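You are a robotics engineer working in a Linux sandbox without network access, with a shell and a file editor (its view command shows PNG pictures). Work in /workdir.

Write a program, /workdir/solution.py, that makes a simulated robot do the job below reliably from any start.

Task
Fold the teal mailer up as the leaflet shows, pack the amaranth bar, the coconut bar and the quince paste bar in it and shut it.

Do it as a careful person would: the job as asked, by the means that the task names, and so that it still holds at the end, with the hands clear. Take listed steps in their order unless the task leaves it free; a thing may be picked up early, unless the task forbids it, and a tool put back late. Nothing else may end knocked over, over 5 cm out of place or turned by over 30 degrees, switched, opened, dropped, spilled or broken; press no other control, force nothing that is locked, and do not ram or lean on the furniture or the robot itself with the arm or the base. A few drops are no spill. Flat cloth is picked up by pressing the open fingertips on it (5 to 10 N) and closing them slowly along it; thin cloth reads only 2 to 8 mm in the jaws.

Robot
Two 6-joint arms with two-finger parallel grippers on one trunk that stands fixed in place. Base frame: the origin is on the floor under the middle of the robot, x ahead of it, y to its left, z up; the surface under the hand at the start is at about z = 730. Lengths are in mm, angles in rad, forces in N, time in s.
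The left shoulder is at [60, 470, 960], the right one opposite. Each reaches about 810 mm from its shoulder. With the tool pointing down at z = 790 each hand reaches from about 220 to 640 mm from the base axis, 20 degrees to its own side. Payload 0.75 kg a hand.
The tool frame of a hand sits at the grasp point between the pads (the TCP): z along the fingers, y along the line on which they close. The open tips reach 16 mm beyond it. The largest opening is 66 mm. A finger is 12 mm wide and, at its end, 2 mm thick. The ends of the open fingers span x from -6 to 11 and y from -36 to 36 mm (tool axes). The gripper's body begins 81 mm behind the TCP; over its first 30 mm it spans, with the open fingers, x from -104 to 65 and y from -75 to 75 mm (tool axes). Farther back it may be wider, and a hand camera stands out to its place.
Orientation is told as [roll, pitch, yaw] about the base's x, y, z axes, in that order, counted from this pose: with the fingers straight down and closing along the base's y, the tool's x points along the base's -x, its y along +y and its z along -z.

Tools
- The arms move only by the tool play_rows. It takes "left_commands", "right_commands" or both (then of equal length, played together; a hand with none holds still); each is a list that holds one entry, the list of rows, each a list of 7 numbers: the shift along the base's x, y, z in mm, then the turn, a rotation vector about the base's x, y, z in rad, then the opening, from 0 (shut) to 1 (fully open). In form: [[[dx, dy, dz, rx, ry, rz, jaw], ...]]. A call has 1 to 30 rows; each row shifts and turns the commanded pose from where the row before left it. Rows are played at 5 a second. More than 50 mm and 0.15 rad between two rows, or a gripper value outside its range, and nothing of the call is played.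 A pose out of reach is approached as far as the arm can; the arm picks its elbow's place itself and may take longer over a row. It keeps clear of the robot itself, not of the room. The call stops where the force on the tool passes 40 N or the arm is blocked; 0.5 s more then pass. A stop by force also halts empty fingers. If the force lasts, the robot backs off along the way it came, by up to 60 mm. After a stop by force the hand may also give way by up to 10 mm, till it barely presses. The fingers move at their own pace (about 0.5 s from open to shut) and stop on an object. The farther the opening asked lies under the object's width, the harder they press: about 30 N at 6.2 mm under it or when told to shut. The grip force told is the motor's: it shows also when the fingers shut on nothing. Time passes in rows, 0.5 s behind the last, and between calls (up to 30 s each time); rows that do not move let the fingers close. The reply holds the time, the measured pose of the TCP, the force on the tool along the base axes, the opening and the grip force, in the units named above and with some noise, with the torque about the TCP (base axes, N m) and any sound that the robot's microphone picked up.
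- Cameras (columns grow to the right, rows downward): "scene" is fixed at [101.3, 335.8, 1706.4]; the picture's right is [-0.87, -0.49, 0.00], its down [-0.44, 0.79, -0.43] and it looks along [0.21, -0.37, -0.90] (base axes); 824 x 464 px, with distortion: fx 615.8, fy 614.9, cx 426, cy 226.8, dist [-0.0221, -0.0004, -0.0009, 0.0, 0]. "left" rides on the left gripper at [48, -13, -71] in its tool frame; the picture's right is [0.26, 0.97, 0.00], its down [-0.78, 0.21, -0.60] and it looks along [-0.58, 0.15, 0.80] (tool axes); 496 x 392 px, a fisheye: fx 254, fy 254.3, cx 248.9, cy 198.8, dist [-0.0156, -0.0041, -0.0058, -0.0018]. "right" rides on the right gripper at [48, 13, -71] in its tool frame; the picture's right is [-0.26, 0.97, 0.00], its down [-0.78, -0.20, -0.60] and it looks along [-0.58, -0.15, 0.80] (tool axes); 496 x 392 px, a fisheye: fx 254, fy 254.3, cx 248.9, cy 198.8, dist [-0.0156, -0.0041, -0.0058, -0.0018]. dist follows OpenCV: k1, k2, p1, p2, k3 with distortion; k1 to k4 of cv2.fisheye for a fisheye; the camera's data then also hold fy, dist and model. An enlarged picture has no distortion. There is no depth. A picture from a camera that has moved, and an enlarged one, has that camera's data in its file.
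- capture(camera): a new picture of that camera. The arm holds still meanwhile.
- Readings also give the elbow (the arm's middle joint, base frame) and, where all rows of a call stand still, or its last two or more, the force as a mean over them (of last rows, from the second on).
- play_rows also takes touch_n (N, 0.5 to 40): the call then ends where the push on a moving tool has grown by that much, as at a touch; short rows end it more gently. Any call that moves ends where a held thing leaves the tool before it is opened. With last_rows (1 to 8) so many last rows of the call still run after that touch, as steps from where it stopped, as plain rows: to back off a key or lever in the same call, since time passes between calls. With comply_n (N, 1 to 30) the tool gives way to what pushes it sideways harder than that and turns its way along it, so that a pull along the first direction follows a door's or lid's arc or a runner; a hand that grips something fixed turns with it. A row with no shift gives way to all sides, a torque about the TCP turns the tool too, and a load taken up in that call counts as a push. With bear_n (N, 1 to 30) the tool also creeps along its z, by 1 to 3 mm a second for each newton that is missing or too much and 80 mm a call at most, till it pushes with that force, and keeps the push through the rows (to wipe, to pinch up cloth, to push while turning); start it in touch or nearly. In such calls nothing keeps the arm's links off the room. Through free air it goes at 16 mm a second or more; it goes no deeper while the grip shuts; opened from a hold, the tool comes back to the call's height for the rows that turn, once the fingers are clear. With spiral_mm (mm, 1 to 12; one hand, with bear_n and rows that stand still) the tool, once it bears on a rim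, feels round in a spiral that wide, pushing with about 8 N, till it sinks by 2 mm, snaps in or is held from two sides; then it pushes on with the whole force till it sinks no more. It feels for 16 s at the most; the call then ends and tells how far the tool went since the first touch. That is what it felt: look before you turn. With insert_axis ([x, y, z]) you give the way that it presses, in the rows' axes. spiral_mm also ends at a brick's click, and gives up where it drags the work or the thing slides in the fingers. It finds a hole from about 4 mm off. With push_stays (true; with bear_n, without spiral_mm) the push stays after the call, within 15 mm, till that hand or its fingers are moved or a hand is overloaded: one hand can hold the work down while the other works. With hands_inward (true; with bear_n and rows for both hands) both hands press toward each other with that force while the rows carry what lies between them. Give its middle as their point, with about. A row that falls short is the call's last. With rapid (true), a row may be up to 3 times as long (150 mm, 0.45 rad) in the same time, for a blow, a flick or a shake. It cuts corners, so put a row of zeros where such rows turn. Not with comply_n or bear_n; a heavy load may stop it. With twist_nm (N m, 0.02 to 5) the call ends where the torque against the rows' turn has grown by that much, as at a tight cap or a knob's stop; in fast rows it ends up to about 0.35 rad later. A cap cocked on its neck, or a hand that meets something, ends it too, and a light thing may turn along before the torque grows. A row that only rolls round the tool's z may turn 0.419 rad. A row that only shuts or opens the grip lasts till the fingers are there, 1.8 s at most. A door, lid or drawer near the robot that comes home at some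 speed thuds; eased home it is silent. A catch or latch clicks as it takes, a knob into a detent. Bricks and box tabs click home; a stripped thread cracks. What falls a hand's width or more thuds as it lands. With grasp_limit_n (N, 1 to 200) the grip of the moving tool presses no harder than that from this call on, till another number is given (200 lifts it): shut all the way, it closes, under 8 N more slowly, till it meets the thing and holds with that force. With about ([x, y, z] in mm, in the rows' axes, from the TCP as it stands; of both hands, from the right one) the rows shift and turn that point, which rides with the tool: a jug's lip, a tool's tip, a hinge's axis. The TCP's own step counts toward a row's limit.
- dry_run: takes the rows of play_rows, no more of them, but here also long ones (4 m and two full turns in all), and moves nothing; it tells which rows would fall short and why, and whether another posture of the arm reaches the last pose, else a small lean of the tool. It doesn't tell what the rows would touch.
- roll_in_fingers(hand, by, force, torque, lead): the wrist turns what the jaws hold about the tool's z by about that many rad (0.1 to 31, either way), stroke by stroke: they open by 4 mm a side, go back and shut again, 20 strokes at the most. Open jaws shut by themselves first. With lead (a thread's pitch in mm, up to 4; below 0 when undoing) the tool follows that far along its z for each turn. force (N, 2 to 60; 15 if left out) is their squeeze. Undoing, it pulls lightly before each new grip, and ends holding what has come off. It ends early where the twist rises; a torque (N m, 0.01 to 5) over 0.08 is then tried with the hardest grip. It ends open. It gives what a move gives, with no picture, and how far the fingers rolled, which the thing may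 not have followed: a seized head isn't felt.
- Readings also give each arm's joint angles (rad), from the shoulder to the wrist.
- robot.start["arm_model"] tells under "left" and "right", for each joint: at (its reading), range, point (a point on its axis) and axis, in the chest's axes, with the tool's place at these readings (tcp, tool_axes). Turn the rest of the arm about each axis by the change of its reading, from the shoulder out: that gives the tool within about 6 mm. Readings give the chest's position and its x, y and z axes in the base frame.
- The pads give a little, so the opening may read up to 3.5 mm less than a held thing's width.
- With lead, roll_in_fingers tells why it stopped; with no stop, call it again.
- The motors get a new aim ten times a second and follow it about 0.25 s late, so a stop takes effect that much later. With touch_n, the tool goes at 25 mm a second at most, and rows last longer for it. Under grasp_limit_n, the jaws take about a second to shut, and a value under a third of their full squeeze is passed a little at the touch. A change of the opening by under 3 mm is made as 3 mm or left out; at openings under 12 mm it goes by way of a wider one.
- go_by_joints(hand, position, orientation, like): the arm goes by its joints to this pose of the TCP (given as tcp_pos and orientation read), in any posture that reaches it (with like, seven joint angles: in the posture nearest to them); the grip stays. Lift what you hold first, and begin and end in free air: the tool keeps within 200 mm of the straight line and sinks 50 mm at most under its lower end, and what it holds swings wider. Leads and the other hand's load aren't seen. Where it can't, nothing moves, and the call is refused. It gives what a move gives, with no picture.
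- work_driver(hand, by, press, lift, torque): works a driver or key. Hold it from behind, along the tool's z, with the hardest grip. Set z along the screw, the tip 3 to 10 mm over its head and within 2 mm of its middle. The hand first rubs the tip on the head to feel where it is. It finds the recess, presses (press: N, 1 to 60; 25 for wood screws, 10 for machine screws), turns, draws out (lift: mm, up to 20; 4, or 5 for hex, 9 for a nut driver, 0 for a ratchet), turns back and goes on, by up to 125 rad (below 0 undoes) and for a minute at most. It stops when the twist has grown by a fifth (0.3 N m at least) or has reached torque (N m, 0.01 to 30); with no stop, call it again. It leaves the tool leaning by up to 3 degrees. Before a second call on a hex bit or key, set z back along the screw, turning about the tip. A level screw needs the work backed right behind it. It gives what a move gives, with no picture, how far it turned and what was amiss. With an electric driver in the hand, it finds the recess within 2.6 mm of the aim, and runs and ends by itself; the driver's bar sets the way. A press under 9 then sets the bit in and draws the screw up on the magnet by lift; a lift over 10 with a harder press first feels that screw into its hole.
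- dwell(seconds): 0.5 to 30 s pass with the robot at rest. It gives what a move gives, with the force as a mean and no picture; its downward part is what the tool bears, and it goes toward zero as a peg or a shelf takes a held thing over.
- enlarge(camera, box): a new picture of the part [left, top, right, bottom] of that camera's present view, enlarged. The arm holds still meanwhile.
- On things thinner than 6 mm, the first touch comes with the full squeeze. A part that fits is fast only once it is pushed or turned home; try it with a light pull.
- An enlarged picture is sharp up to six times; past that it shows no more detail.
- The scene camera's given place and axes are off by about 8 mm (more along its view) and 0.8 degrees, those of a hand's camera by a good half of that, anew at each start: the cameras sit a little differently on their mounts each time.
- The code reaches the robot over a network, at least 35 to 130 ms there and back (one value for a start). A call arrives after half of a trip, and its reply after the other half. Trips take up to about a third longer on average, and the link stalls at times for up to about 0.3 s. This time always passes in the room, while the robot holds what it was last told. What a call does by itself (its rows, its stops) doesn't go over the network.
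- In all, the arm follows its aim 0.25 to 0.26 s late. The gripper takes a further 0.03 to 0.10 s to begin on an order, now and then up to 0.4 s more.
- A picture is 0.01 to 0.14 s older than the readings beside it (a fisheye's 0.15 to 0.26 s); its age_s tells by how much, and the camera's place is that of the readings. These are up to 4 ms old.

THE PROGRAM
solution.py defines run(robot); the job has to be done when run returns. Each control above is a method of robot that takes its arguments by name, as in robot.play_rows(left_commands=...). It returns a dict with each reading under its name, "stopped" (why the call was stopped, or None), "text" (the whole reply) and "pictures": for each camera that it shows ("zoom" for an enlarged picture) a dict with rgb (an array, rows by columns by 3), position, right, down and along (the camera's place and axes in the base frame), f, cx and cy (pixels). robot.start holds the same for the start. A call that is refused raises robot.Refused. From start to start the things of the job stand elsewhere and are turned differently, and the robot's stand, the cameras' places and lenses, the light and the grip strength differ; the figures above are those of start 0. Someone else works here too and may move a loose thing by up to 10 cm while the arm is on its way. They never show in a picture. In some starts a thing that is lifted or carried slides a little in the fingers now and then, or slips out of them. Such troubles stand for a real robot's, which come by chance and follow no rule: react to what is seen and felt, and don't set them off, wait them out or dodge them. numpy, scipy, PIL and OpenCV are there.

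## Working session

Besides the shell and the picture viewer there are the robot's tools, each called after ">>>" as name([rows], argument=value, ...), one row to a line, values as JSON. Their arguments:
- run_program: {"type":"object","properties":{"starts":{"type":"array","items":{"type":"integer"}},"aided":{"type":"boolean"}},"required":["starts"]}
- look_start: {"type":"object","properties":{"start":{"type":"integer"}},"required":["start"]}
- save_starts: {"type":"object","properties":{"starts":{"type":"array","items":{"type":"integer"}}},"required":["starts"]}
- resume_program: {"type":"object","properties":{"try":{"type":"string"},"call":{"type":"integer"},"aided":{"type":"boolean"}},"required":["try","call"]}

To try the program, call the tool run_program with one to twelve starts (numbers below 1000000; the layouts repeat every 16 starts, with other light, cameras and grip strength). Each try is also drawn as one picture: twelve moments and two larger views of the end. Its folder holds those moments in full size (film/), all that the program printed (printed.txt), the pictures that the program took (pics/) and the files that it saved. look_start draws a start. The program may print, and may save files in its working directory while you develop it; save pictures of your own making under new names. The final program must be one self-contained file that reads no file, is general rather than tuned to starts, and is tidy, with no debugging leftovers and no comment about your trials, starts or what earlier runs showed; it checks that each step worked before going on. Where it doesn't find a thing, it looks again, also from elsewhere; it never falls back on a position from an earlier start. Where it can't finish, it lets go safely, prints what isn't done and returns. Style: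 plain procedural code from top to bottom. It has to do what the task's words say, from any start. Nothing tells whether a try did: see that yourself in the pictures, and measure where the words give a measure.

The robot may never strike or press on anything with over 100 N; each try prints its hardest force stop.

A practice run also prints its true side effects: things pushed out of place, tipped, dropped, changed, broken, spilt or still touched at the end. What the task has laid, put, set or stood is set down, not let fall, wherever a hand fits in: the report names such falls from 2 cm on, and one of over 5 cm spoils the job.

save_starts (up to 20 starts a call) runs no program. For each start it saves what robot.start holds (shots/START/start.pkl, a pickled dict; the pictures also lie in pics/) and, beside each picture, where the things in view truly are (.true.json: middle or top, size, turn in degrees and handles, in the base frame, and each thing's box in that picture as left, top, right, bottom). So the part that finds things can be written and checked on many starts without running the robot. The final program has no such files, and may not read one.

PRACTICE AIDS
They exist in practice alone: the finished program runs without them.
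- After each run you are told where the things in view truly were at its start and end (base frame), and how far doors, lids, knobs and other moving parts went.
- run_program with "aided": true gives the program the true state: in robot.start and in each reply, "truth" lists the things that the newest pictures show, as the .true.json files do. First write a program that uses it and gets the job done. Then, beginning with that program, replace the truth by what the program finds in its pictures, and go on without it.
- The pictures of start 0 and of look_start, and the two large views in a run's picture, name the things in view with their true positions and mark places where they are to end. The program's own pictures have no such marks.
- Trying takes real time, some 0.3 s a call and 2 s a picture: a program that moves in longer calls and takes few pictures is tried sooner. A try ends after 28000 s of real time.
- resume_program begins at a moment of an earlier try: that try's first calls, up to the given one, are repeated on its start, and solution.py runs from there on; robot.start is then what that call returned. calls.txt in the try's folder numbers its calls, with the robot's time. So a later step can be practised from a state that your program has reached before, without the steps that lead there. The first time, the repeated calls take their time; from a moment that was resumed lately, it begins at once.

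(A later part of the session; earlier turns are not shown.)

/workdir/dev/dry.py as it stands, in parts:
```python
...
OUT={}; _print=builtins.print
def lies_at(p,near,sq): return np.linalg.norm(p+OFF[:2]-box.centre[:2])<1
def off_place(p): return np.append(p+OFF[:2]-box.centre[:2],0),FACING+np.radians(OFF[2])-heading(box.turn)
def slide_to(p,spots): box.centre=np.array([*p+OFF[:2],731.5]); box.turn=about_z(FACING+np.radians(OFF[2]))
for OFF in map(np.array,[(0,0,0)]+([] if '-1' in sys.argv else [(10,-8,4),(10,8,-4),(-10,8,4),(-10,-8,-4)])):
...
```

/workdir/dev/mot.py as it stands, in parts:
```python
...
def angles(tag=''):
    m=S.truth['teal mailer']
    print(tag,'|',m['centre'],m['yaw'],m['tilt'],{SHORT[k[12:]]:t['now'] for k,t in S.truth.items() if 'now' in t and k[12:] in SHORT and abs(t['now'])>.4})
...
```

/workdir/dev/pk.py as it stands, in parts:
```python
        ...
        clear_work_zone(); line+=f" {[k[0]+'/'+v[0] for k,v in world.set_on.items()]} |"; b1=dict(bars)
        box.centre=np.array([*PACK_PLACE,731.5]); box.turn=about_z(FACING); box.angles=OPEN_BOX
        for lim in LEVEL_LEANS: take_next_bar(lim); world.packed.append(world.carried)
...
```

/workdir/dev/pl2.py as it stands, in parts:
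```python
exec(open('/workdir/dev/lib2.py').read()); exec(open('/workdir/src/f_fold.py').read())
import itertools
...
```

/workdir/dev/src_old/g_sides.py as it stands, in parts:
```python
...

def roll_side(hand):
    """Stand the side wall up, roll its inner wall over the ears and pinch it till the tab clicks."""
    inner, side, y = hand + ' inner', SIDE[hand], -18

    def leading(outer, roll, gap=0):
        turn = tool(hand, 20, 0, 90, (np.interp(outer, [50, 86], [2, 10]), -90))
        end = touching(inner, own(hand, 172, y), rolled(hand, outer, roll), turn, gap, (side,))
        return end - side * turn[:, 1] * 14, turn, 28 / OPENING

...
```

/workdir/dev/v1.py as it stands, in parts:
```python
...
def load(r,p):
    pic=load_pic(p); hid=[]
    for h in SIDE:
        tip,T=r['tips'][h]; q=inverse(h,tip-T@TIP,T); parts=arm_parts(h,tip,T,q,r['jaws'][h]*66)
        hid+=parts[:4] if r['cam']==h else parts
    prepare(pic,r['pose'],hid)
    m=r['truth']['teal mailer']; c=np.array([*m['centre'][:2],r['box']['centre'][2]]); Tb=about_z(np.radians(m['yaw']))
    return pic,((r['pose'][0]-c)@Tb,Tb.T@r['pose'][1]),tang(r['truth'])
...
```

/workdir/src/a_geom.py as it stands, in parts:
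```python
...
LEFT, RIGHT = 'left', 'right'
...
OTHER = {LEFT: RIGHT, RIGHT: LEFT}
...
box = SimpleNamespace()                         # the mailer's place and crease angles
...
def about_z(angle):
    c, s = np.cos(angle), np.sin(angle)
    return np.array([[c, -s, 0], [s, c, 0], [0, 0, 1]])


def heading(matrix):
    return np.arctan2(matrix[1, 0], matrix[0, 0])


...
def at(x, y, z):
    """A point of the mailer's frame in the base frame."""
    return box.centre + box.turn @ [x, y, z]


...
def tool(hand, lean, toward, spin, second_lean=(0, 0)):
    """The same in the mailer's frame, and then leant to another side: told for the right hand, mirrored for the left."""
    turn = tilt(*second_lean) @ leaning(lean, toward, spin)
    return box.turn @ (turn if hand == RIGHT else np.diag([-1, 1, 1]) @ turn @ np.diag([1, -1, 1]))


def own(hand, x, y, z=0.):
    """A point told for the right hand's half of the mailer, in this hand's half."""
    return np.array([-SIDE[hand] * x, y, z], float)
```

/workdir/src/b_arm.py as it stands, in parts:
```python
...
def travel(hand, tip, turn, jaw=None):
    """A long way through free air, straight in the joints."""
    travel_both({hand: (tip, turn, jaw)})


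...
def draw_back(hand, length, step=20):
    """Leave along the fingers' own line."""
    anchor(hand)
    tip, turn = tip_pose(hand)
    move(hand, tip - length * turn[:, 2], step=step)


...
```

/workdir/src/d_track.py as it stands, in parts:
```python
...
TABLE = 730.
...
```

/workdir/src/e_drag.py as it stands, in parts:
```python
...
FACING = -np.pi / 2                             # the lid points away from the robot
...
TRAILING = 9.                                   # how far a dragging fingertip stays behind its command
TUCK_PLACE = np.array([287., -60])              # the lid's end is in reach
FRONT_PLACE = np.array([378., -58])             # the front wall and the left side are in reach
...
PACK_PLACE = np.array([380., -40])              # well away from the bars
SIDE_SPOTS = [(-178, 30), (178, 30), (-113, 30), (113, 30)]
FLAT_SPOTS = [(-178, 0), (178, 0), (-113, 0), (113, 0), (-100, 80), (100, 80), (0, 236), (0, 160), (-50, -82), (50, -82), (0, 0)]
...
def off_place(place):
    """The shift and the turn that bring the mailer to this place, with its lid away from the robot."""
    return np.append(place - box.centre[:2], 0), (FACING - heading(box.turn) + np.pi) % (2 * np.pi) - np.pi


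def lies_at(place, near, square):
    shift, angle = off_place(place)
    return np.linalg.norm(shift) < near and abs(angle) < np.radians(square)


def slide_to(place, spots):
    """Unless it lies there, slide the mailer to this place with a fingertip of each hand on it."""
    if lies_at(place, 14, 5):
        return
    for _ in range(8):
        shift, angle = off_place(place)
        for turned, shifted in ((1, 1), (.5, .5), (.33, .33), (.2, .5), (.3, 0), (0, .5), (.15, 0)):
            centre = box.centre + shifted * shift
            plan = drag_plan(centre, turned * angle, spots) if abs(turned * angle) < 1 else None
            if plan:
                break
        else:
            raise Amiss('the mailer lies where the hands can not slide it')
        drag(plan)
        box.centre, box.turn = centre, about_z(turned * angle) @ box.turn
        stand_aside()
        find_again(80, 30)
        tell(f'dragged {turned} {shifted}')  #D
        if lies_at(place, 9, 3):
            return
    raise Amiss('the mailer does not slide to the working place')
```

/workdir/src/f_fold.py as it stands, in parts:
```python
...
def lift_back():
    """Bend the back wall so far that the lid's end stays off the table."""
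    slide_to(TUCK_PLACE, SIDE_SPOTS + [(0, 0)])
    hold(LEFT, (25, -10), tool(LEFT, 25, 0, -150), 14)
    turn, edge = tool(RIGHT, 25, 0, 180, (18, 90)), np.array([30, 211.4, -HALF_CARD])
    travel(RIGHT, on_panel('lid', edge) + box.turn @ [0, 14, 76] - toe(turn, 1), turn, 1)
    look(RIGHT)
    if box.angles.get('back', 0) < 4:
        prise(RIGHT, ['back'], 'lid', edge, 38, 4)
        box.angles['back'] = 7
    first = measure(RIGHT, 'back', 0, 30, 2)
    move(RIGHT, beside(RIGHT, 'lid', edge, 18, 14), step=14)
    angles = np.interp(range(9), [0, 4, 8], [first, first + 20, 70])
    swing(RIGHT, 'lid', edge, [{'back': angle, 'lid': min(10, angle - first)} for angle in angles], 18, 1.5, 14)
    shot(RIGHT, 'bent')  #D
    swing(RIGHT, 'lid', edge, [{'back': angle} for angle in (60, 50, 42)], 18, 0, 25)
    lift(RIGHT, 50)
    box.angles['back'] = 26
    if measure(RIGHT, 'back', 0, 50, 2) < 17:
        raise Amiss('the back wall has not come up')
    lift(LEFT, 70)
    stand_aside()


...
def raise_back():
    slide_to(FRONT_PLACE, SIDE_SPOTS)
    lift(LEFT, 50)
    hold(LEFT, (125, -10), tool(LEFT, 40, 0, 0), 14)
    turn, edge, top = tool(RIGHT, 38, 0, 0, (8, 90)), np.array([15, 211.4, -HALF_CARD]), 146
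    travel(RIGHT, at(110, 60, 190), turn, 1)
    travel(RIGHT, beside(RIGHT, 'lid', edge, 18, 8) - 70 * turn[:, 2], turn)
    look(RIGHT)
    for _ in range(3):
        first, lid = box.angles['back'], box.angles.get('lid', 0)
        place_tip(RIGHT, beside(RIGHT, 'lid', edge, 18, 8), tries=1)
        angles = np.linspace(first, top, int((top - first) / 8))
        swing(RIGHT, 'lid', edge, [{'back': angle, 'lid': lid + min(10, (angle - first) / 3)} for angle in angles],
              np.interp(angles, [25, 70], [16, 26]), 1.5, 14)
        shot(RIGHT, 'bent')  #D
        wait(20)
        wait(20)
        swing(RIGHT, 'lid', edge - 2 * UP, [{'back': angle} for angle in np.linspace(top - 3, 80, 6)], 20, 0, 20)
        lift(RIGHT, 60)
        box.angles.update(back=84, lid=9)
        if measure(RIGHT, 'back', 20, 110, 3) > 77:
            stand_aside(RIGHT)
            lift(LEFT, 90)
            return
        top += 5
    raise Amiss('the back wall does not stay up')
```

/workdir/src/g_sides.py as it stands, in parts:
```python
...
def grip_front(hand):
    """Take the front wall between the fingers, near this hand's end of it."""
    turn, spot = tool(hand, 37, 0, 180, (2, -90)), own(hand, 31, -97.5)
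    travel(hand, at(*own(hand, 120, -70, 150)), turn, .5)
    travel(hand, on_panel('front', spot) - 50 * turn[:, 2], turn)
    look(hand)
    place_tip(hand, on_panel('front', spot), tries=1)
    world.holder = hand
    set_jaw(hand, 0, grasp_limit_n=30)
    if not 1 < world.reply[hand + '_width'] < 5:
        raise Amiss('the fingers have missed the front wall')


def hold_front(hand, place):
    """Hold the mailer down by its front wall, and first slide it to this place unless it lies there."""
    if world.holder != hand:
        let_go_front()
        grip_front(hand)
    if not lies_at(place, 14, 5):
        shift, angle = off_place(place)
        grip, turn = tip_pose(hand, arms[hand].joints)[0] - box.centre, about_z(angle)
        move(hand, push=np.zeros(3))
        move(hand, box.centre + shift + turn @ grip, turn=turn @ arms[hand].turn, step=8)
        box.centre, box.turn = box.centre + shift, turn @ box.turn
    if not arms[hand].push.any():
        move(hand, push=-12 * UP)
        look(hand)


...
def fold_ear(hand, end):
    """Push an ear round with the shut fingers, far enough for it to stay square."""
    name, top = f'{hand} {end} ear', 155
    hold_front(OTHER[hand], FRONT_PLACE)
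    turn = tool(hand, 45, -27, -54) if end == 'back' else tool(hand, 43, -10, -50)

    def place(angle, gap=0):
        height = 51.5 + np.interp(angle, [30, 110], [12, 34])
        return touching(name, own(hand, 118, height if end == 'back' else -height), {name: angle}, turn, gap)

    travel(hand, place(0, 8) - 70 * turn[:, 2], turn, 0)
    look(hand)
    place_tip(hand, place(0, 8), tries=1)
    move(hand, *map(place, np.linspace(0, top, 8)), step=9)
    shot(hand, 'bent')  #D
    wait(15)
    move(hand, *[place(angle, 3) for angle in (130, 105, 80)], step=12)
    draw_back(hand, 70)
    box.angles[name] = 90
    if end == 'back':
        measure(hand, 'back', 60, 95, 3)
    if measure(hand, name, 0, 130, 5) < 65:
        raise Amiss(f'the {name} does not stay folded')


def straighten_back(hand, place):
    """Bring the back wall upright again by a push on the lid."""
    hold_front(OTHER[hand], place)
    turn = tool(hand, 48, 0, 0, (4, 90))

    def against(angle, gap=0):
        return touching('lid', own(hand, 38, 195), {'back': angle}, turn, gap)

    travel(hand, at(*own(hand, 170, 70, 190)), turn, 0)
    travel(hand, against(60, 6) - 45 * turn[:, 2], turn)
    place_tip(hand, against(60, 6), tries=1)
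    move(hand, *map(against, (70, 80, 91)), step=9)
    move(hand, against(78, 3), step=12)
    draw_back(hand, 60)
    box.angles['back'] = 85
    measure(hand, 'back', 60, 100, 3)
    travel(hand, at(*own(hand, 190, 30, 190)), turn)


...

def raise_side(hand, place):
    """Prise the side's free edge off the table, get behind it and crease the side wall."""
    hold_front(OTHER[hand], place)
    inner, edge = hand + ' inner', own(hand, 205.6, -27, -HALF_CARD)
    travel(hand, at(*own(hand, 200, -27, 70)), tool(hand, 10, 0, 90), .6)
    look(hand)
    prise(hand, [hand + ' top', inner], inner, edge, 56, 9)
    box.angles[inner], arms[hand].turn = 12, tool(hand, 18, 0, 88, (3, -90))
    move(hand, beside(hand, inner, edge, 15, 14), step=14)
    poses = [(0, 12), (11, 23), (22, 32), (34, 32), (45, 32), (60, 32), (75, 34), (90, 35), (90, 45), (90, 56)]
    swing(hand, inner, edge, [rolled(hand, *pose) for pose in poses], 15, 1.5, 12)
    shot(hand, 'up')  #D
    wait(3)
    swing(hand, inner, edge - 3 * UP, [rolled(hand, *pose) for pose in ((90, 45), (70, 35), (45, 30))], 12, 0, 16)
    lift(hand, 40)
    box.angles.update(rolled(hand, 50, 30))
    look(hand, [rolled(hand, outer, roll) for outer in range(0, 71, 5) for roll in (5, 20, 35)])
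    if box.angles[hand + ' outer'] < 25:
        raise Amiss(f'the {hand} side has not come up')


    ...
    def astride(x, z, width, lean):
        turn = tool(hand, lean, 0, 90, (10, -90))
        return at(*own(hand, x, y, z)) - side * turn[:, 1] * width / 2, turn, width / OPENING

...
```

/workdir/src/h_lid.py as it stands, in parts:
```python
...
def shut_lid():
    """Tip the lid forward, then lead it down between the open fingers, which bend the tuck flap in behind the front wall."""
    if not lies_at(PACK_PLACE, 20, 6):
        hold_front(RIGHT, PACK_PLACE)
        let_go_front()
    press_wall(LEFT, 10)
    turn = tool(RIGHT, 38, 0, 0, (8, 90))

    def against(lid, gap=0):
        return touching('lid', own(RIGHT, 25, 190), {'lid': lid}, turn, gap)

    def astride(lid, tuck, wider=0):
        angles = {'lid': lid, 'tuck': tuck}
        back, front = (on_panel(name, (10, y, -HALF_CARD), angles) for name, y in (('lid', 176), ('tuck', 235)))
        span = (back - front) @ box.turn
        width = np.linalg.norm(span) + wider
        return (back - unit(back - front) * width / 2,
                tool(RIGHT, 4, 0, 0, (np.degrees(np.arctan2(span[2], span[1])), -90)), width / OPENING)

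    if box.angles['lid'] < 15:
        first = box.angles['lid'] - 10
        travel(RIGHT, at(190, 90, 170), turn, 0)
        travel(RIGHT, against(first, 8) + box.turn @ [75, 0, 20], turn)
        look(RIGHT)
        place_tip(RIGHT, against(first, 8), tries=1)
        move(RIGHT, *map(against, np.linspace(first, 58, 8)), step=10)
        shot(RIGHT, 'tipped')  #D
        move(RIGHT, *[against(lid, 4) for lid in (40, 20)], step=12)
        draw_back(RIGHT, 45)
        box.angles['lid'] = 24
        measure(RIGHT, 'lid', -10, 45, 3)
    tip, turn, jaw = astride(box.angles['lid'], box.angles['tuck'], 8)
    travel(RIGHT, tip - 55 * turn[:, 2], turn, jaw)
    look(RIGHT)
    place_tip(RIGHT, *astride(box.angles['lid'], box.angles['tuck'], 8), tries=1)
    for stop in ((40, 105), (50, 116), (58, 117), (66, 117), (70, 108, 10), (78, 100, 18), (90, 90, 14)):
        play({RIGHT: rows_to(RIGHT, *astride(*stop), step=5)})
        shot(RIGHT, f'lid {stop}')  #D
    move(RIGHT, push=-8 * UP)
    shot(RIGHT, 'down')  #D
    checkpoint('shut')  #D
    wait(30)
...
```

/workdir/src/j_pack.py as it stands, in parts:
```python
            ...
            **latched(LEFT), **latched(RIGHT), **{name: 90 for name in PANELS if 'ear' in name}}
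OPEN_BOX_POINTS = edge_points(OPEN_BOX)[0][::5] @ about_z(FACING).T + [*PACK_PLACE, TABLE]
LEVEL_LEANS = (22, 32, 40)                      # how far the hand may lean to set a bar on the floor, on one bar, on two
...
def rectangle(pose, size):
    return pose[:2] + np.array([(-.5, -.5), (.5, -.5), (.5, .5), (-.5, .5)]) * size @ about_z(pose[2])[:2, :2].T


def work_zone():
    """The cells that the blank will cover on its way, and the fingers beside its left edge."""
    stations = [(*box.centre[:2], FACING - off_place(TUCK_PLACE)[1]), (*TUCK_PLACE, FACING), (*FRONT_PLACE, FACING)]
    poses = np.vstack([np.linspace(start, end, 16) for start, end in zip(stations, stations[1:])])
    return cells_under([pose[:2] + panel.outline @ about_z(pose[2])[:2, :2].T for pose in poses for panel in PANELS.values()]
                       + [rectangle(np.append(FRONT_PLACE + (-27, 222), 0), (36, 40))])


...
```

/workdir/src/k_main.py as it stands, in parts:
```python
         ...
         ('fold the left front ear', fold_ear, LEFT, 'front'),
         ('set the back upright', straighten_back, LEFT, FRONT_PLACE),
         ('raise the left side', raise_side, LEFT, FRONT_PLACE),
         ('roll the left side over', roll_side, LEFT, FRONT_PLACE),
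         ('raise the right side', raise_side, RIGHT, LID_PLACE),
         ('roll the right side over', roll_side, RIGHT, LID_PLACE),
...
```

```bash
cd /workdir; python3 - <<'E'
import pickle,glob
d=pickle.load(open(sorted(glob.glob('shots/*/start.pkl'))[0],'rb')); print([j['range'] for j in d['arm_model']['left']['joints']] if 'joints' in d['arm_model']['left'] else d['arm_model']['left'])
def sub(f,a,b,n=1):
    s=open(f).read(); assert a in s,(f,a); open(f,'w').write(s.replace(a,b,n))
f='src/e_drag.py'
s=open(f).read(); i=s.index('TUCK_PLACE ='); j=s.index('SIDE_SPOTS =')
s=s[:i]+'''# Where the mailer has to lie for the hands to reach it: x, y and yaw.
TUCK_PLACE = np.array([287, -60, FACING])
FRONT_PLACE = np.array([384, -58, FACING])
EAR_PLACE = np.array([362, -50, FACING])
SIDE_PLACES = {LEFT: np.array([366, -64, FACING + .04]), RIGHT: np.array([372, 42, FACING - .05])}
LID_PLACE = np.array([376, 38, FACING])
PACK_PLACE = np.array([375, -42, FACING])
'''+s[j:]
s=s.replace('''    """The shift and the turn that bring the mailer to this place, with its lid away from the robot."""
    return np.append(place - box.centre[:2], 0), (FACING - heading(box.turn) + np.pi) % (2 * np.pi) - np.pi''','''    """The shift and the turn that bring the mailer to this place."""
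    return np.append(place[:2] - box.centre[:2], 0), (place[2] - heading(box.turn) + np.pi) % (2 * np.pi) - np.pi''').replace("lies_at(place, 14, 5)","lies_at(place, 12, 4)")
open(f,'w').write(s)
f='src/g_sides.py'
sub(f,"(2, -90)), own(hand, 31","(5, -90)), own(hand, 31")
sub(f,"if not lies_at(place, 14, 5):","if not lies_at(place, 12, 4):")
sub(f,"hold_front(OTHER[hand], FRONT_PLACE)","hold_front(OTHER[hand], EAR_PLACE)")
sub(f,"def straighten_back(hand, place):\n    \"\"\"Bring the back wall upright again by a push on the lid.\"\"\"\n    hold_front(OTHER[hand], place)","def straighten_back(hand):\n    \"\"\"Bring the back wall upright again by a push on the lid.\"\"\"\n    hold_front(OTHER[hand], EAR_PLACE)")
sub(f,"_side(hand, place)","_side(hand)",2); sub(f,"hold_front(OTHER[hand], place)","hold_front(OTHER[hand], SIDE_PLACES[hand])",2)
f='src/k_main.py'; sub(f,"LEFT, FRONT_PLACE)","LEFT)",3); sub(f,"RIGHT, LID_PLACE)","RIGHT)",2)
sub('src/f_fold.py',"(25, -10), tool(LEFT, 25","(25, -4), tool(LEFT, 25")
f='src/j_pack.py'
sub(f,"[*PACK_PLACE, TABLE]","[*PACK_PLACE[:2], TABLE]")
sub(f,"(*TUCK_PLACE, FACING), (*FRONT_PLACE, FACING)]","TUCK_PLACE, FRONT_PLACE, EAR_PLACE]")
sub(f,"rectangle(np.append(FRONT_PLACE + (-27, 222), 0), (36, 40))","rectangle(SIDE_PLACES[LEFT] + (-35, 222, 0), (40, 40))")
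f='src/h_lid.py'
sub(f,"    turn = tool(RIGHT, 38, 0, 0, (8, 90))\n","    turn = tool(RIGHT, 64, 15, -75)\n")
sub(f,"own(RIGHT, 25, 190)","(48, 185, 0)")
sub(f,"tool(RIGHT, 4, 0, 0, (np","tool(RIGHT, 16, 0, 0, (np")
sub(f,"""        travel(RIGHT, at(190, 90, 170), turn, 0)
        travel(RIGHT, against(first, 8) + box.turn @ [75, 0, 20], turn)
""","""        travel(RIGHT, against(first, 8) - 110 * turn[:, 2], turn, 0)
""")
sub(f,"draw_back(RIGHT, 45)","draw_back(RIGHT, 80)")
sub(f,"    tip, turn, jaw = astride(box.angles['lid'], box.angles['tuck'], 8)\n    travel(RIGHT, tip - 55 * turn[:, 2], turn, jaw)","    tip, turn, jaw = astride(box.angles['lid'], box.angles['tuck'], 8)\n    travel(RIGHT, at(130, 10, 200), turn, jaw)\n    travel(RIGHT, tip - 55 * turn[:, 2], turn)")
sub(f,"if not lies_at(PACK_PLACE, 20, 6):","if not lies_at(PACK_PLACE, 16, 6):")
f='dev/dry.py'
sub(f,"np.linalg.norm(p+OFF[:2]-box.centre[:2])<1","np.linalg.norm(p[:2]+OFF[:2]-box.centre[:2])<1")
sub(f,"np.append(p+OFF[:2]-box.centre[:2],0),FACING+","np.append(p[:2]+OFF[:2]-box.centre[:2],0),p[2]+")
sub(f,"np.array([*p+OFF[:2],731.5]); box.turn=about_z(FACING+","np.array([*p[:2]+OFF[:2],731.5]); box.turn=about_z(p[2]+")
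sub('dev/pk.py',"[*PACK_PLACE,731.5]","[*PACK_PLACE[:2],731.5]")
E
sh dev/mk.sh g1; python3 dev/dry.py | cut -c1-200
```

```text
{'at': [0.29583, 0.19199, 0.0, 1.5961, 0.00122, 1.36589, 0.29339], 'range': [[-3.05433, 3.05433], [-1.81514, 1.22173], [0.0, 0.0], [0.03491, 3.10669], [-3.05433, 3.05433], [-1.8326, 2.19911], [-3.05433, 3.05433]], 'point': [[60.0, 470.0, -48.1], [60.0, 470.0, 0.0], [60.0, 470.0, 0.0], [170.7, 436.3, 283.1], [357.5, 379.3, 240.0], [450.9, 350.8, 218.4], [449.6, 351.1, 113.7]], 'axis': [[0.0, 0.0, -1.0], [0.2916, 0.9565, 0.0], [0.0, 0.0, 0.0], [0.2916, 0.9565, 0.0], [-0.934, 0.2848, 0.2156], [0.2914, 0.9566, -0.0011], [0.0122, -0.0025, 0.9999]], 'slides': [False, False, False, False, False, False, False], 'tcp': [448.5, 351.3, 18.7], 'tool_axes': [[-0.9999, 0.0014, 0.0114], [0.0015, 1.0, 0.0025], [-0.0114, 0.0025, -0.9999]]}
!! 21 shut the lid [0 0 0] a place is out of the right arm's reach ['shut_lid:1410', 'travel:379']
!! 5 raise the back [10 -8  4] a place is out of the right arm's reach ['raise_back:1119', 'place_tip:361']
!! 21 shut the lid [10  8 -4] a place is out of the right arm's reach ['shut_lid:1410', 'travel:379']
!! 21 shut the lid [-10   8   4] a place is out of the right arm's reach ['shut_lid:1410', 'travel:379']
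4 r L1105 crease_flap>prise>toe_to_edge>place_tip>move body (87, 'cube/right front ear') fing (8, 'front') hand 67 low 83 plat 2 q2 0.57 q5 0.43 q46 0.4
4 r L1105 crease_flap>prise>toe_to_edge>touch_down body (79, 'cube/right front ear') fing (6, 'front') hand 65 low 75 plat 2 q2 0.59 q5 0.41 q46 0.4
4 r L1105 crease_flap>prise>toe_to_edge body (77, 'cube/right front ear') fing (-2, 'front') hand 59 low 75 plat 2 q2 0.60 q5 0.41 q46 0.4
4 r L1105 crease_flap>toe_to_edge>place_tip>move body (87, 'cube/right front ear') fing (8, 'front') hand 66 low 83 plat 2 q2 0.57 q5 0.43 q46 0.4
4 r L1105 crease_flap>toe_to_edge>touch_down body (79, 'cube/right front ear') fing (6, 'front') hand 65 low 75 plat 2 q2 0.59 q5 0.41 q46 0.4
4 r L1105 crease_flap>toe_to_edge body (77, 'cube/right front ear') fing (-2, 'front') hand 59 low 75 plat 2 q2 0.60 q5 0.41 q46 0.4
6 l L1186 hold_front>move body (19, 'rail/tuck') fing (-4, 'front') hand 99 low 63 plat 25 q2 0.67 q5 0.23 q46 1.7
6 r L1196 move body (5, 'rail/right wing') fing (-5, 'right back ear') hand 82 low 35 plat 57 q2 0.64 q5 0.30 q46 2.6
7 r L1193 travel body (99, '') fing (36, 'right front ear') hand 99 low 87 plat 2 q2 0.28 q5 0.44 q46 2.3
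7 r L1195 place_tip>move body (41, 'rail/right inner') fing (6, 'right front ear') hand 99 low 36 plat 3 q2 0.50 q5 0.55 q46 2.4
8 l L1186 hold_front>let_go_front>move body (19, 'rail/tuck') fing (-1, 'front') hand 99 low 63 plat 25 q2 0.62 q5 0.23 q46 1.5
8 l L1186 hold_front>let_go_front>draw_back>move body (19, 'rail/tuck') fing (12, 'front') hand 99 low 78 plat 24 q2 0.57 q5 0.24 q46 1.8
8 l L1196 move body (5, 'rail/left wing') fing (-5, 'left back ear') hand 82 low 35 plat 57 q2 0.74 q5 0.15 q46 2.8
8 l L1199 move body (11, 'housing/left wing') fing (12, 'left wing') hand 87 low 55 plat 62 q2 0.68 q5 0.16 q46 2.8
8 l L1200 draw_back>move body (47, 'housing/left wing') fing (36, 'left back ear') hand 99 low 67 plat 57 q2 0.58 q5 0.25 q46 2.8
9 l L1193 travel body (99, '') fing (36, 'left front ear') hand 99 low 87 plat 2 q2 0.40 q5 0.30 q46 2.6
9 l L1195 place_tip>move body (41, 'rail/left inner') fing (6, 'left front ear') hand 99 low 36 plat 3 q2 0.59 q5 0.41 q46 2.5
11 l L1243 prise>toe_to_edge>touch_down body (62, 'rail/left wing') fing (4, 'left inner') hand 99 low 79 plat 4 q2 0.60 q5 0.50 q46 2.6
11 l L1243 prise>toe_to_edge body (60, 'rail/left wing') fing (-2, 'left inner') hand 99 low 79 plat 4 q2 0.61 q5 0.50 q46 2.6
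11 l L1245 move body (61, 'rail/left wing') fing (4, 'left inner') hand 99 low 70 plat 0 q2 0.55 q5 0.31 q46 2.8
11 l L1247 swing body (15, 'cube/tuck') fing (-2, 'left inner') hand 40 low 70 plat 0 q2 0.70 q5 0.32 q46 2.8
12 l L1273 travel body (84, 'rail/tuck') fing (21, 'left inner') hand 99 low 99 plat 80 q2 0.38 q5 0.53 q46 2.8
12 l L1275 place_tip>move body (41, 'rail/left inner') fing (39, 'left inner') hand 99 low 96 plat 24 q2 0.49 q5 0.38 q46 2.9
12 l L1276  body (30, 'rail/tuck') fing (-6, 'left inner') hand 89 low 99 plat 29 q2 0.54 q5 0.40 q46 2.8
12 l L1284  body (14, 'motor/tuck') fing (-4, 'left inner') hand 42 low 99 plat 7 q2 0.86 q5 0.93 q46 2.0
12 l L1311 stand_by>travel body (91, 'rail/left wing') fing (37, 'left wing') hand 99 low 99 plat 79 q2 0.44 q5 0.51 q46 2.8
13 l L1239 hold_front>grip_front>travel body (36, 'rail/tuck') fing (24, 'left top') hand 99 low 99 plat 32 q2 0.50 q5 0.23 q46 2.7
13 l L1239 hold_front>grip_front>place_tip>move body (18, 'rail/tuck') fing (9, 'left inner') hand 99 low 63 plat 23 q2 0.65 q5 0.20 q46 1.8
13 l L1239 hold_front>move body (18, 'rail/tuck') fing (-5, 'left inner') hand 99 low 63 plat 25 q2 0.65 q5 0.20 q46 1.8
13 r L1245 move body (61, 'rail/right wing') fing (4, 'right inner') hand 99 low 70 plat 3 q2 0.52 q5 0.29 q46 2.8
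13 r L1247 swing body (15, 'cube/tuck') fing (-2, 'right inner') hand 40 low 70 plat 4 q2 0.68 q5 0.30 q46 2.8
14 r L1273 travel body (84, 'rail/tuck') fing (21, 'right inner') hand 99 low 99 plat 84 q2 0.34 q5 0.53 q46 2.8
14 r L1275 place_tip>move body (41, 'rail/right inner') fing (39, 'right inner') hand 99 low 96 plat 24 q2 0.46 q5 0.37 q46 2.9
14 r L1276  body (30, 'rail/tuck') fing (-6, 'right inner') hand 89 low 99 plat 29 q2 0.52 q5 0.39 q46 2.8
14 r L1311 stand_by>travel body (91, 'rail/right wing') fing (37, 'right wing') hand 99 low 99 plat 81 q2 0.40 q5 0.53 q46 2.8
15 r L1342  body (4, 'cube/right wing') fing (-5, 'right wing') hand 99 low 62 plat 49 q2 0.99 q5 0.56 q46 2.7
16 r L1328 hold_front>grip_front>place_tip>move body (1, 'rail/right wing') fing (9, 'right top') hand 99 low 63 plat 36 q2 0.63 q5 0.25 q46 1.7
16 r L1328 hold_front>move body (1, 'rail/right wing') fing (-1, 'front') hand 99 low 63 plat 39 q2 0.63 q5 0.25 q46 1.6
16 l L1342  body (4, 'cube/left wing') fing (-4, 'left wing') hand 99 low 62 plat 49 q2 0.94 q5 0.75 q46 2.5
17 l L1368 draw_back>move body (74, 'rail/lid') fing (-3, 'left wing') hand 99 low 99 plat 88 q2 0.54 q5 0.89 q46 2.5
21 r L1414  body (6, 'rail/tuck') fing (-11, 'tuck') hand 45 low 82 plat 23 q2 0.84 q5 0.43 q46 1.1
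21 r L1416 move body (6, 'rail/tuck') fing (-4, 'tuck') hand 68 low 82 plat 23 q2 0.52 q5 0.45 q46 1.1
21 r L1420 move body (6, 'rail/tuck') fing (-4, 'tuck') hand 68 low 82 plat 23 q2 0.52 q5 0.45 q46 1.1
21 r L1421 lift>move body (10, 'rail/tuck') fing (-11, 'tuck') hand 71 low 88 plat 23 q2 0.51 q5 0.46 q46 1.1
21 r L1422 draw_back>move body (46, 'rail/tuck') fing (-8, 'tuck') hand 90 low 99 plat 28 q2 0.41 q5 0.51 q46 0.9
```

```bash
cd /workdir; python3 - <<'E'
def sub(f,a,b,n=1):
    s=open(f).read(); assert a in s,(f,a); open(f,'w').write(s.replace(a,b,n))
f='src/e_drag.py'
sub(f,"[384, -58","[382, -58"); sub(f,"[362, -50","[368, -52"); sub(f,"[366, -64","[372, -64"); sub(f,"[372, 42","[376, 42")
sub('src/g_sides.py',"(5, -90)), own(hand, 31","(2, -90)), own(hand, 31")
sub('src/f_fold.py',"tool(RIGHT, 38, 0, 0, (8, 90)), np.array([15","tool(RIGHT, 41, 0, 0, (8, 90)), np.array([15")
f='src/h_lid.py'
sub(f,"tool(RIGHT, 16, 0, 0, (np","tool(RIGHT, np.interp(lid, [30, 70], [28, 6]), 0, 0, (np")
sub(f,"tip - 55 * turn[:, 2]","tip - 50 * turn[:, 2]")
E
sh dev/mk.sh g1; python3 dev/dry.py | cut -c1-200 | grep "^!!\|^21\|^5 \|^1[789]\|^20"; python3 dev/dry.py -1 18 20 | cut -c1-150 | grep -v "find_bars\|take_bar"; python3 dev/pk.py | grep -c FAIL
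```

```text
17 l L1368 draw_back>move body (74, 'rail/lid') fing (-3, 'left wing') hand 99 low 99 plat 88 q2 0.54 q5 0.88 q46 2.5
21 r L1421 lift>move body (16, 'rail/tuck') fing (-11, 'tuck') hand 44 low 93 plat 24 q2 0.63 q5 0.57 q46 0.9
21 r L1422 draw_back>move body (52, 'rail/tuck') fing (-7, 'tuck') hand 71 low 99 plat 28 q2 0.54 q5 0.63 q46 0.8
18 l L1727 move body (91, 'rail/left outer') fing (99, '') hand 99 low 87 plat 99 q2 0.60 q5 0.60 q46 0.9
18 l L1728 move body (81, 'housing/left wing') fing (61, 'left top') hand 99 low 99 plat 96 q2 0.47 q5 0.64 q46 0.9
18 l L1730 move body (30, 'rail/left wing') fing (16, 'left top') hand 99 low 99 plat 96 q2 0.77 q5 0.78 q46 0.9
18 l L1734 place_tip>move body (24, 'rail/left wing') fing (24, 'left wing') hand 99 low 99 plat 99 q2 0.88 q5 1.02 q46 0.7
18 l L1735 set_down>place_tip>move body (17, 'rail/lid') fing (11, 'floor') hand 99 low 85 plat 99 q2 0.99 q5 0.97 q46 0.7
18 l L1735 set_down>touch_down body (12, 'rail/lid') fing (4, 'floor') hand 99 low 78 plat 99 q2 1.00 q5 0.96 q46 0.7
18 l L1735 set_down>draw_back>move body (16, 'rail/left wing') fing (11, 'front') hand 99 low 89 plat 99 q2 0.97 q5 0.97 q46 0.7
18 l L1738 move body (39, 'rail/left wing') fing (26, 'left wing') hand 99 low 99 plat 99 q2 0.71 q5 0.87 q46 0.9
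20 l L1727 move body (32, 'housing/tuck') fing (87, 'left outer') hand 99 low 79 plat 99 q2 0.80 q5 0.83 q46 1.3
20 l L1728 move body (72, 'housing/tuck') fing (62, 'left top') hand 99 low 99 plat 96 q2 0.64 q5 0.67 q46 1.3
20 l L1730 move body (26, 'rail/left wing') fing (15, 'left top') hand 99 low 99 plat 96 q2 0.72 q5 0.68 q46 1.0
20 l L1734 place_tip>move body (17, 'rail/left wing') fing (20, 'left wing') hand 99 low 99 plat 99 q2 0.83 q5 0.87 q46 0.8
20 l L1735 set_down>place_tip>move body (14, 'rail/left wing') fing (18, 'left wing') hand 99 low 99 plat 99 q2 0.87 q5 0.87 q46 0.8
20 l L1735 set_down>touch_down body (12, 'rail/left wing') fing (17, 'left wing') hand 99 low 99 plat 99 q2 0.89 q5 0.86 q46 0.8
20 l L1735 set_down>draw_back>move body (12, 'rail/left wing') fing (13, 'left wing') hand 99 low 99 plat 99 q2 0.86 q5 0.87 q46 0.8
20 l L1738 move body (60, 'rail/tuck') fing (36, 'left wing') hand 99 low 99 plat 96 q2 0.60 q5 0.78 q46 1.0
0
```

>>> run_program(starts=[17,26,31], aided=true)

```text
start 17: the program ran to its end; ended at 179 s after 108 calls; force stops 0; side effects: none; picture: runs/057_start17/film.png
truly, at the start (base frame, mm): teal mailer middle [412.0, -172.0, 731.0], turned -144.0 degrees; amaranth bar middle [414.0, 87.0, 738.0], turned -7.0 degrees; teal mailer inside top [414.0, -175.0, 733.0], turned -144.0 degrees; coconut bar middle [298.0, 120.0, 738.0], turned 11.0 degrees; quince paste bar middle [559.0, 105.0, 738.0], turned -37.0 degrees; teal mailer right outer wall middle [320.0, -238.0, 731.0], turned to -0.0 degrees (shut 90.0, open 0.0); teal mailer front wall middle [365.0, -106.0, 731.0], turned to 0.0 degrees (shut 90.0, open 0.0); teal mailer right front ear middle [282.0, -167.0, 731.0],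 turned to -0.0 degrees (shut 90.0, open 0.0); teal mailer back wall middle [459.0, -238.0, 731.0], turned to -0.0 degrees (shut 90.0, open 0.0); teal mailer right wall top middle [294.0, -257.0, 731.0], turned to -0.0 degrees (shut 90.0, open 0.0); teal mailer right back ear middle [375.0, -296.0, 731.0], turned to 0.0 degrees (shut 90.0, open 0.0); teal mailer right inner wall middle [268.0, -276.0, 731.0], turned to -0.0 degrees (shut 90.0, open 0.0); teal mailer left outer wall middle [504.0, -106.0, 731.0], turned to -0.0 degrees (shut 90.0, open 0.0); teal mailer left front ear middle [448.0, -47.0, 731.0], turned to -0.0 degrees (shut 90.0, open 0.0); teal mailer left back ear middle [542.0, -176.0, 731.0], turned to 0.0 degrees (shut 90.0, open 0.0); teal mailer lid middle [506.0, -302.0, 731.0], turned to -0.0 degrees (shut 90.0, open 0.0)
truly, at the end (base frame, mm): teal mailer middle [412.0, -172.0, 731.0], turned -144.0 degrees; amaranth bar middle [553.0, 109.0, 754.0], turned -37.0 degrees; teal mailer inside top [414.0, -175.0, 733.0], turned -144.0 degrees; coconut bar middle [553.0, 109.0, 770.0], turned -36.0 degrees; quince paste bar middle [559.0, 105.0, 738.0], turned -37.0 degrees; teal mailer right back ear middle [375.0, -296.0, 731.0], turned to 0.0 degrees (shut 90.0, open 0.0); teal mailer right lid wing middle [430.0, -357.0, 731.0], turned to 0.0 degrees (shut 90.0, open 0.0); teal mailer right wall top middle [294.0, -257.0, 731.0], turned to -0.0 degrees (shut 90.0, open 0.0); teal mailer right outer wall middle [320.0, -238.0, 731.0], turned to -0.0 degrees (shut 90.0, open 0.0); teal mailer right inner wall middle [268.0, -276.0, 731.0], turned to -0.0 degrees (shut 90.0, open 0.0); folded t-shirt middle [383.0, -485.0, 761.0], turned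 -89.0 degrees; teal mailer back wall middle [459.0, -238.0, 731.0], turned to -0.0 degrees (shut 90.0, open 0.0); teal mailer lid middle [506.0, -302.0, 731.0], turned to -0.0 degrees (shut 90.0, open 0.0); folded t-shirt middle [375.0, -493.0, 740.0], turned -91.0 degrees; teal mailer right front ear middle [282.0, -167.0, 731.0], turned to -0.0 degrees (shut 90.0, open 0.0); teal mailer tuck flap middle [550.0, -363.0, 731.0], turned to -0.0 degrees (shut 90.0, open 0.0)
truly, parts that move: teal mailer right outer wall turns from 90 (shut) to 0 (open) degrees: -0 at the start, -0 to -0 on the way, -0 at the end; teal mailer front wall turns from 90 (shut) to 0 (open) degrees: 0 at the start, 0 to 0 on the way, 0 at the end; teal mailer right front ear turns from 90 (shut) to 0 (open) degrees: -0 at the start, -0 to -0 on the way, -0 at the end; teal mailer back wall turns from 90 (shut) to 0 (open) degrees: -0 at the start, -0 to -0 on the way, -0 at the end; teal mailer right wall top turns from 90 (shut) to 0 (open) degrees: -0 at the start, -0 to -0 on the way, -0 at the end; teal mailer right back ear turns from 90 (shut) to 0 (open) degrees: 0 at the start, 0 to 0 on the way, 0 at the end; teal mailer right inner wall turns from 90 (shut) to 0 (open) degrees: -0 at the start, -0 to -0 on the way, -0 at the end; teal mailer left outer wall turns from 90 (shut) to 0 (open) degrees: -0 at the start, -0 to -0 on the way, -0 at the end
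make room on the table: a place is out of the left arm's reach
make room on the table: a place is out of the left arm's reach
make room on the table: a place is out of the left arm's reach
make room on the table: a place is out of the left arm's reach

start 26: the program ran to its end; ended at 105 s after 78 calls; force stops 0; side effects: none; picture: runs/057_start26/film.png
truly, at the start (base frame, mm): teal mailer middle [424.0, -62.0, 731.0], turned 160.0 degrees; amaranth bar middle [550.0, 112.0, 738.0], turned -71.0 degrees; teal mailer inside top [423.0, -66.0, 733.0], turned 160.0 degrees; coconut bar middle [402.0, 129.0, 738.0], turned 141.0 degrees; quince paste bar middle [631.0, 82.0, 738.0], turned 107.0 degrees; teal mailer right front ear middle [356.0, 48.0, 731.0], turned to -0.0 degrees (shut 90.0, open 0.0); teal mailer front wall middle [452.0, 13.0, 731.0], turned to 0.0 degrees (shut 90.0, open 0.0); teal mailer right outer wall middle [318.0, -23.0, 731.0], turned to -0.0 degrees (shut 90.0, open 0.0); teal mailer right wall top middle [288.0, -12.0, 731.0], turned to -0.0 degrees (shut 90.0, open 0.0); teal mailer right inner wall middle [258.0, -1.0, 731.0], turned to -0.0 degrees (shut 90.0, open 0.0); teal mailer right back ear middle [301.0, -102.0, 731.0], turned to 0.0 degrees (shut 90.0, open 0.0); teal mailer right lid wing middle [281.0, -181.0, 731.0], turned to 0.0 degrees (shut 90.0, open 0.0); teal mailer back wall middle [397.0, -139.0, 731.0], turned to -0.0 degrees (shut 90.0, open 0.0); teal mailer left front ear middle [548.0, -23.0, 731.0], turned to -0.0 degrees (shut 90.0, open 0.0); teal mailer lid middle [369.0, -213.0, 731.0], turned to -0.0 degrees (shut 90.0, open 0.0); teal mailer tuck flap middle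 [343.0, -284.0, 731.0], turned to -0.0 degrees (shut 90.0, open 0.0)
truly, at the end (base frame, mm): teal mailer middle [424.0, -62.0, 731.0], turned 160.0 degrees; amaranth bar middle [625.0, 83.0, 754.0], turned -73.0 degrees; teal mailer inside top [423.0, -66.0, 733.0], turned 160.0 degrees; coconut bar middle [402.0, 129.0, 738.0], turned 141.0 degrees; quince paste bar middle [628.0, 82.0, 738.0], turned 108.0 degrees; teal mailer tuck flap middle [343.0, -284.0, 731.0], turned to -0.0 degrees (shut 90.0, open 0.0); teal mailer lid middle [369.0, -213.0, 731.0], turned to -0.0 degrees (shut 90.0, open 0.0); folded t-shirt middle [383.0, -485.0, 761.0], turned -89.0 degrees; teal mailer left lid wing middle [457.0, -245.0, 731.0], turned to 0.0 degrees (shut 90.0, open 0.0); teal mailer right lid wing middle [281.0, -181.0, 731.0], turned to 0.0 degrees (shut 90.0, open 0.0); folded t-shirt middle [375.0, -493.0, 740.0], turned -91.0 degrees; teal mailer right front ear middle [356.0, 48.0, 731.0], turned to -0.0 degrees (shut 90.0, open 0.0); teal mailer back wall middle [397.0, -139.0, 731.0], turned to -0.0 degrees (shut 90.0, open 0.0); teal mailer left back ear middle [493.0, -172.0, 731.0], turned to 0.0 degrees (shut 90.0, open 0.0); teal mailer right inner wall middle [258.0, -1.0, 731.0], turned to -0.0 degrees (shut 90.0, open 0.0); teal mailer right wall top middle [288.0, -12.0, 731.0], turned to -0.0 degrees (shut 90.0, open 0.0)
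truly, parts that move: teal mailer right front ear turns from 90 (shut) to 0 (open) degrees: -0 at the start, -0 to -0 on the way, -0 at the end; teal mailer front wall turns from 90 (shut) to 0 (open) degrees: 0 at the start, 0 to 0 on the way, 0 at the end; teal mailer right outer wall turns from 90 (shut) to 0 (open) degrees: -0 at the start, -0 to -0 on the way, -0 at the end; teal mailer right wall top turns from 90 (shut) to 0 (open) degrees: -0 at the start, -0 to -0 on the way, -0 at the end; teal mailer right inner wall turns from 90 (shut) to 0 (open) degrees: -0 at the start, -0 to -0 on the way, -0 at the end; teal mailer right back ear turns from 90 (shut) to 0 (open) degrees: 0 at the start, 0 to 0 on the way, 0 at the end; teal mailer right lid wing turns from 90 (shut) to 0 (open) degrees: 0 at the start, 0 to 0 on the way, 0 at the end; teal mailer back wall turns from 90 (shut) to 0 (open) degrees: -0 at the start, -0 to -0 on the way, -0 at the end
make room on the table: a place is out of the left arm's reach
make room on the table: a place is out of the left arm's reach
make room on the table: a place is out of the left arm's reach
make room on the table: a place is out of the left arm's reach

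start 31: the program ran to its end; ended at 282 s after 172 calls; force stops 0; side effects: gift box is still touched; picture: runs/057_start31/film.png
truly, at the start (base frame, mm): teal mailer middle [295.0, -45.0, 731.0], turned -120.0 degrees; amaranth bar middle [446.0, 204.0, 738.0], turned -85.0 degrees; teal mailer inside top [299.0, -47.0, 733.0], turned -120.0 degrees; coconut bar middle [249.0, 225.0, 738.0], turned -98.0 degrees; quince paste bar middle [563.0, 185.0, 738.0], turned 134.0 degrees; teal mailer back wall middle [366.0, -85.0, 731.0], turned to -0.0 degrees (shut 90.0, open 0.0); teal mailer right back ear middle [314.0, -173.0, 731.0], turned to 0.0 degrees (shut 90.0, open 0.0); teal mailer lid middle [435.0, -124.0, 731.0], turned to -0.0 degrees (shut 90.0, open 0.0); teal mailer left back ear middle [415.0, 5.0, 731.0], turned to 0.0 degrees (shut 90.0, open 0.0); teal mailer right outer wall middle [239.0, -143.0, 731.0], turned to -0.0 degrees (shut 90.0, open 0.0); teal mailer right lid wing middle [389.0, -205.0, 731.0], turned to 0.0 degrees (shut 90.0, open 0.0); teal mailer left lid wing middle [481.0, -43.0, 731.0], turned to 0.0 degrees (shut 90.0, open 0.0); teal mailer left outer wall middle [351.0, 54.0, 731.0], turned to -0.0 degrees (shut 90.0, open 0.0); teal mailer right wall top middle [223.0, -171.0, 731.0], turned to -0.0 degrees (shut 90.0, open 0.0); teal mailer front wall middle [225.0, -5.0, 731.0], turned to 0.0 degrees (shut 90.0, open 0.0); teal mailer tuck flap middle [500.0, -162.0, 731.0], turned to -0.0 degrees (shut 90.0, open 0.0)
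truly, at the end (base frame, mm): teal mailer middle [282.0, -56.0, 731.0], turned -91.0 degrees; amaranth bar middle [446.0, 204.0, 738.0], turned -85.0 degrees; teal mailer inside top [286.0, -56.0, 733.0], turned -91.0 degrees; coconut bar middle [249.0, 225.0, 738.0], turned -98.0 degrees; quince paste bar middle [563.0, 185.0, 738.0], turned 134.0 degrees; teal mailer left outer wall middle [284.0, 57.0, 732.0], turned to 0.0 degrees (shut 90.0, open 0.0); teal mailer front wall middle [202.0, -54.0, 732.0], turned to 0.0 degrees (shut 90.0, open 0.0); teal mailer back wall middle [363.0, -57.0, 734.0], turned to 5.1 degrees (shut 90.0, open 0.0); teal mailer left front ear middle [205.0, 48.0, 732.0], turned to 0.0 degrees (shut 90.0, open 0.0); teal mailer left back ear middle [364.0, 45.0, 734.0], turned to 0.1 degrees (shut 90.0, open 0.0); teal mailer left wall top middle [285.0, 90.0, 732.0], turned to -0.0 degrees (shut 90.0, open 0.0); teal mailer left inner wall middle [286.0, 122.0, 732.0], turned to 0.0 degrees (shut 90.0, open 0.0); teal mailer right outer wall middle [280.0, -169.0, 732.0], turned to 0.0 degrees (shut 90.0, open 0.0); teal mailer right front ear middle [201.0, -157.0, 732.0], turned to 0.0 degrees (shut 90.0, open 0.0); teal mailer lid middle [442.0, -59.0, 739.0], turned to -2.1 degrees (shut 90.0, open 0.0); teal mailer right back ear middle [360.0, -159.0, 734.0], turned to 0.1 degrees (shut 90.0, open 0.0)
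truly, parts that move: teal mailer back wall turns from 90 (shut) to 0 (open) degrees: -0 at the start, -0 to 27.8 on the way, 5.1 at the end; teal mailer right back ear turns from 90 (shut) to 0 (open) degrees: 0 at the start, 0 to 0.1 on the way, 0.1 at the end; teal mailer lid turns from 90 (shut) to 0 (open) degrees: -0 at the start, -3.6 to 13.9 on the way, -2.1 at the end; teal mailer left back ear turns from 90 (shut) to 0 (open) degrees: 0 at the start, 0 to 0.1 on the way, 0.1 at the end; teal mailer right outer wall turns from 90 (shut) to 0 (open) degrees: -0 at the start, -0 to -0 on the way, 0 at the end; teal mailer right lid wing turns from 90 (shut) to 0 (open) degrees: 0 at the start, 0 to 0.1 on the way, 0.1 at the end; teal mailer left lid wing turns from 90 (shut) to 0 (open) degrees: 0 at the start, 0 to 0.2 on the way, 0.2 at the end; teal mailer left outer wall turns from 90 (shut) to 0 (open) degrees: -0 at the start, -0 to -0 on the way, 0 at the end
lift the lid off the table: the back wall has not come up
lift the lid off the table: the right camera does not see the mailer as it should lie
lift the lid off the table: the right camera does not see the mailer as it should lie
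lift the lid off the table: the back wall has not come up
```

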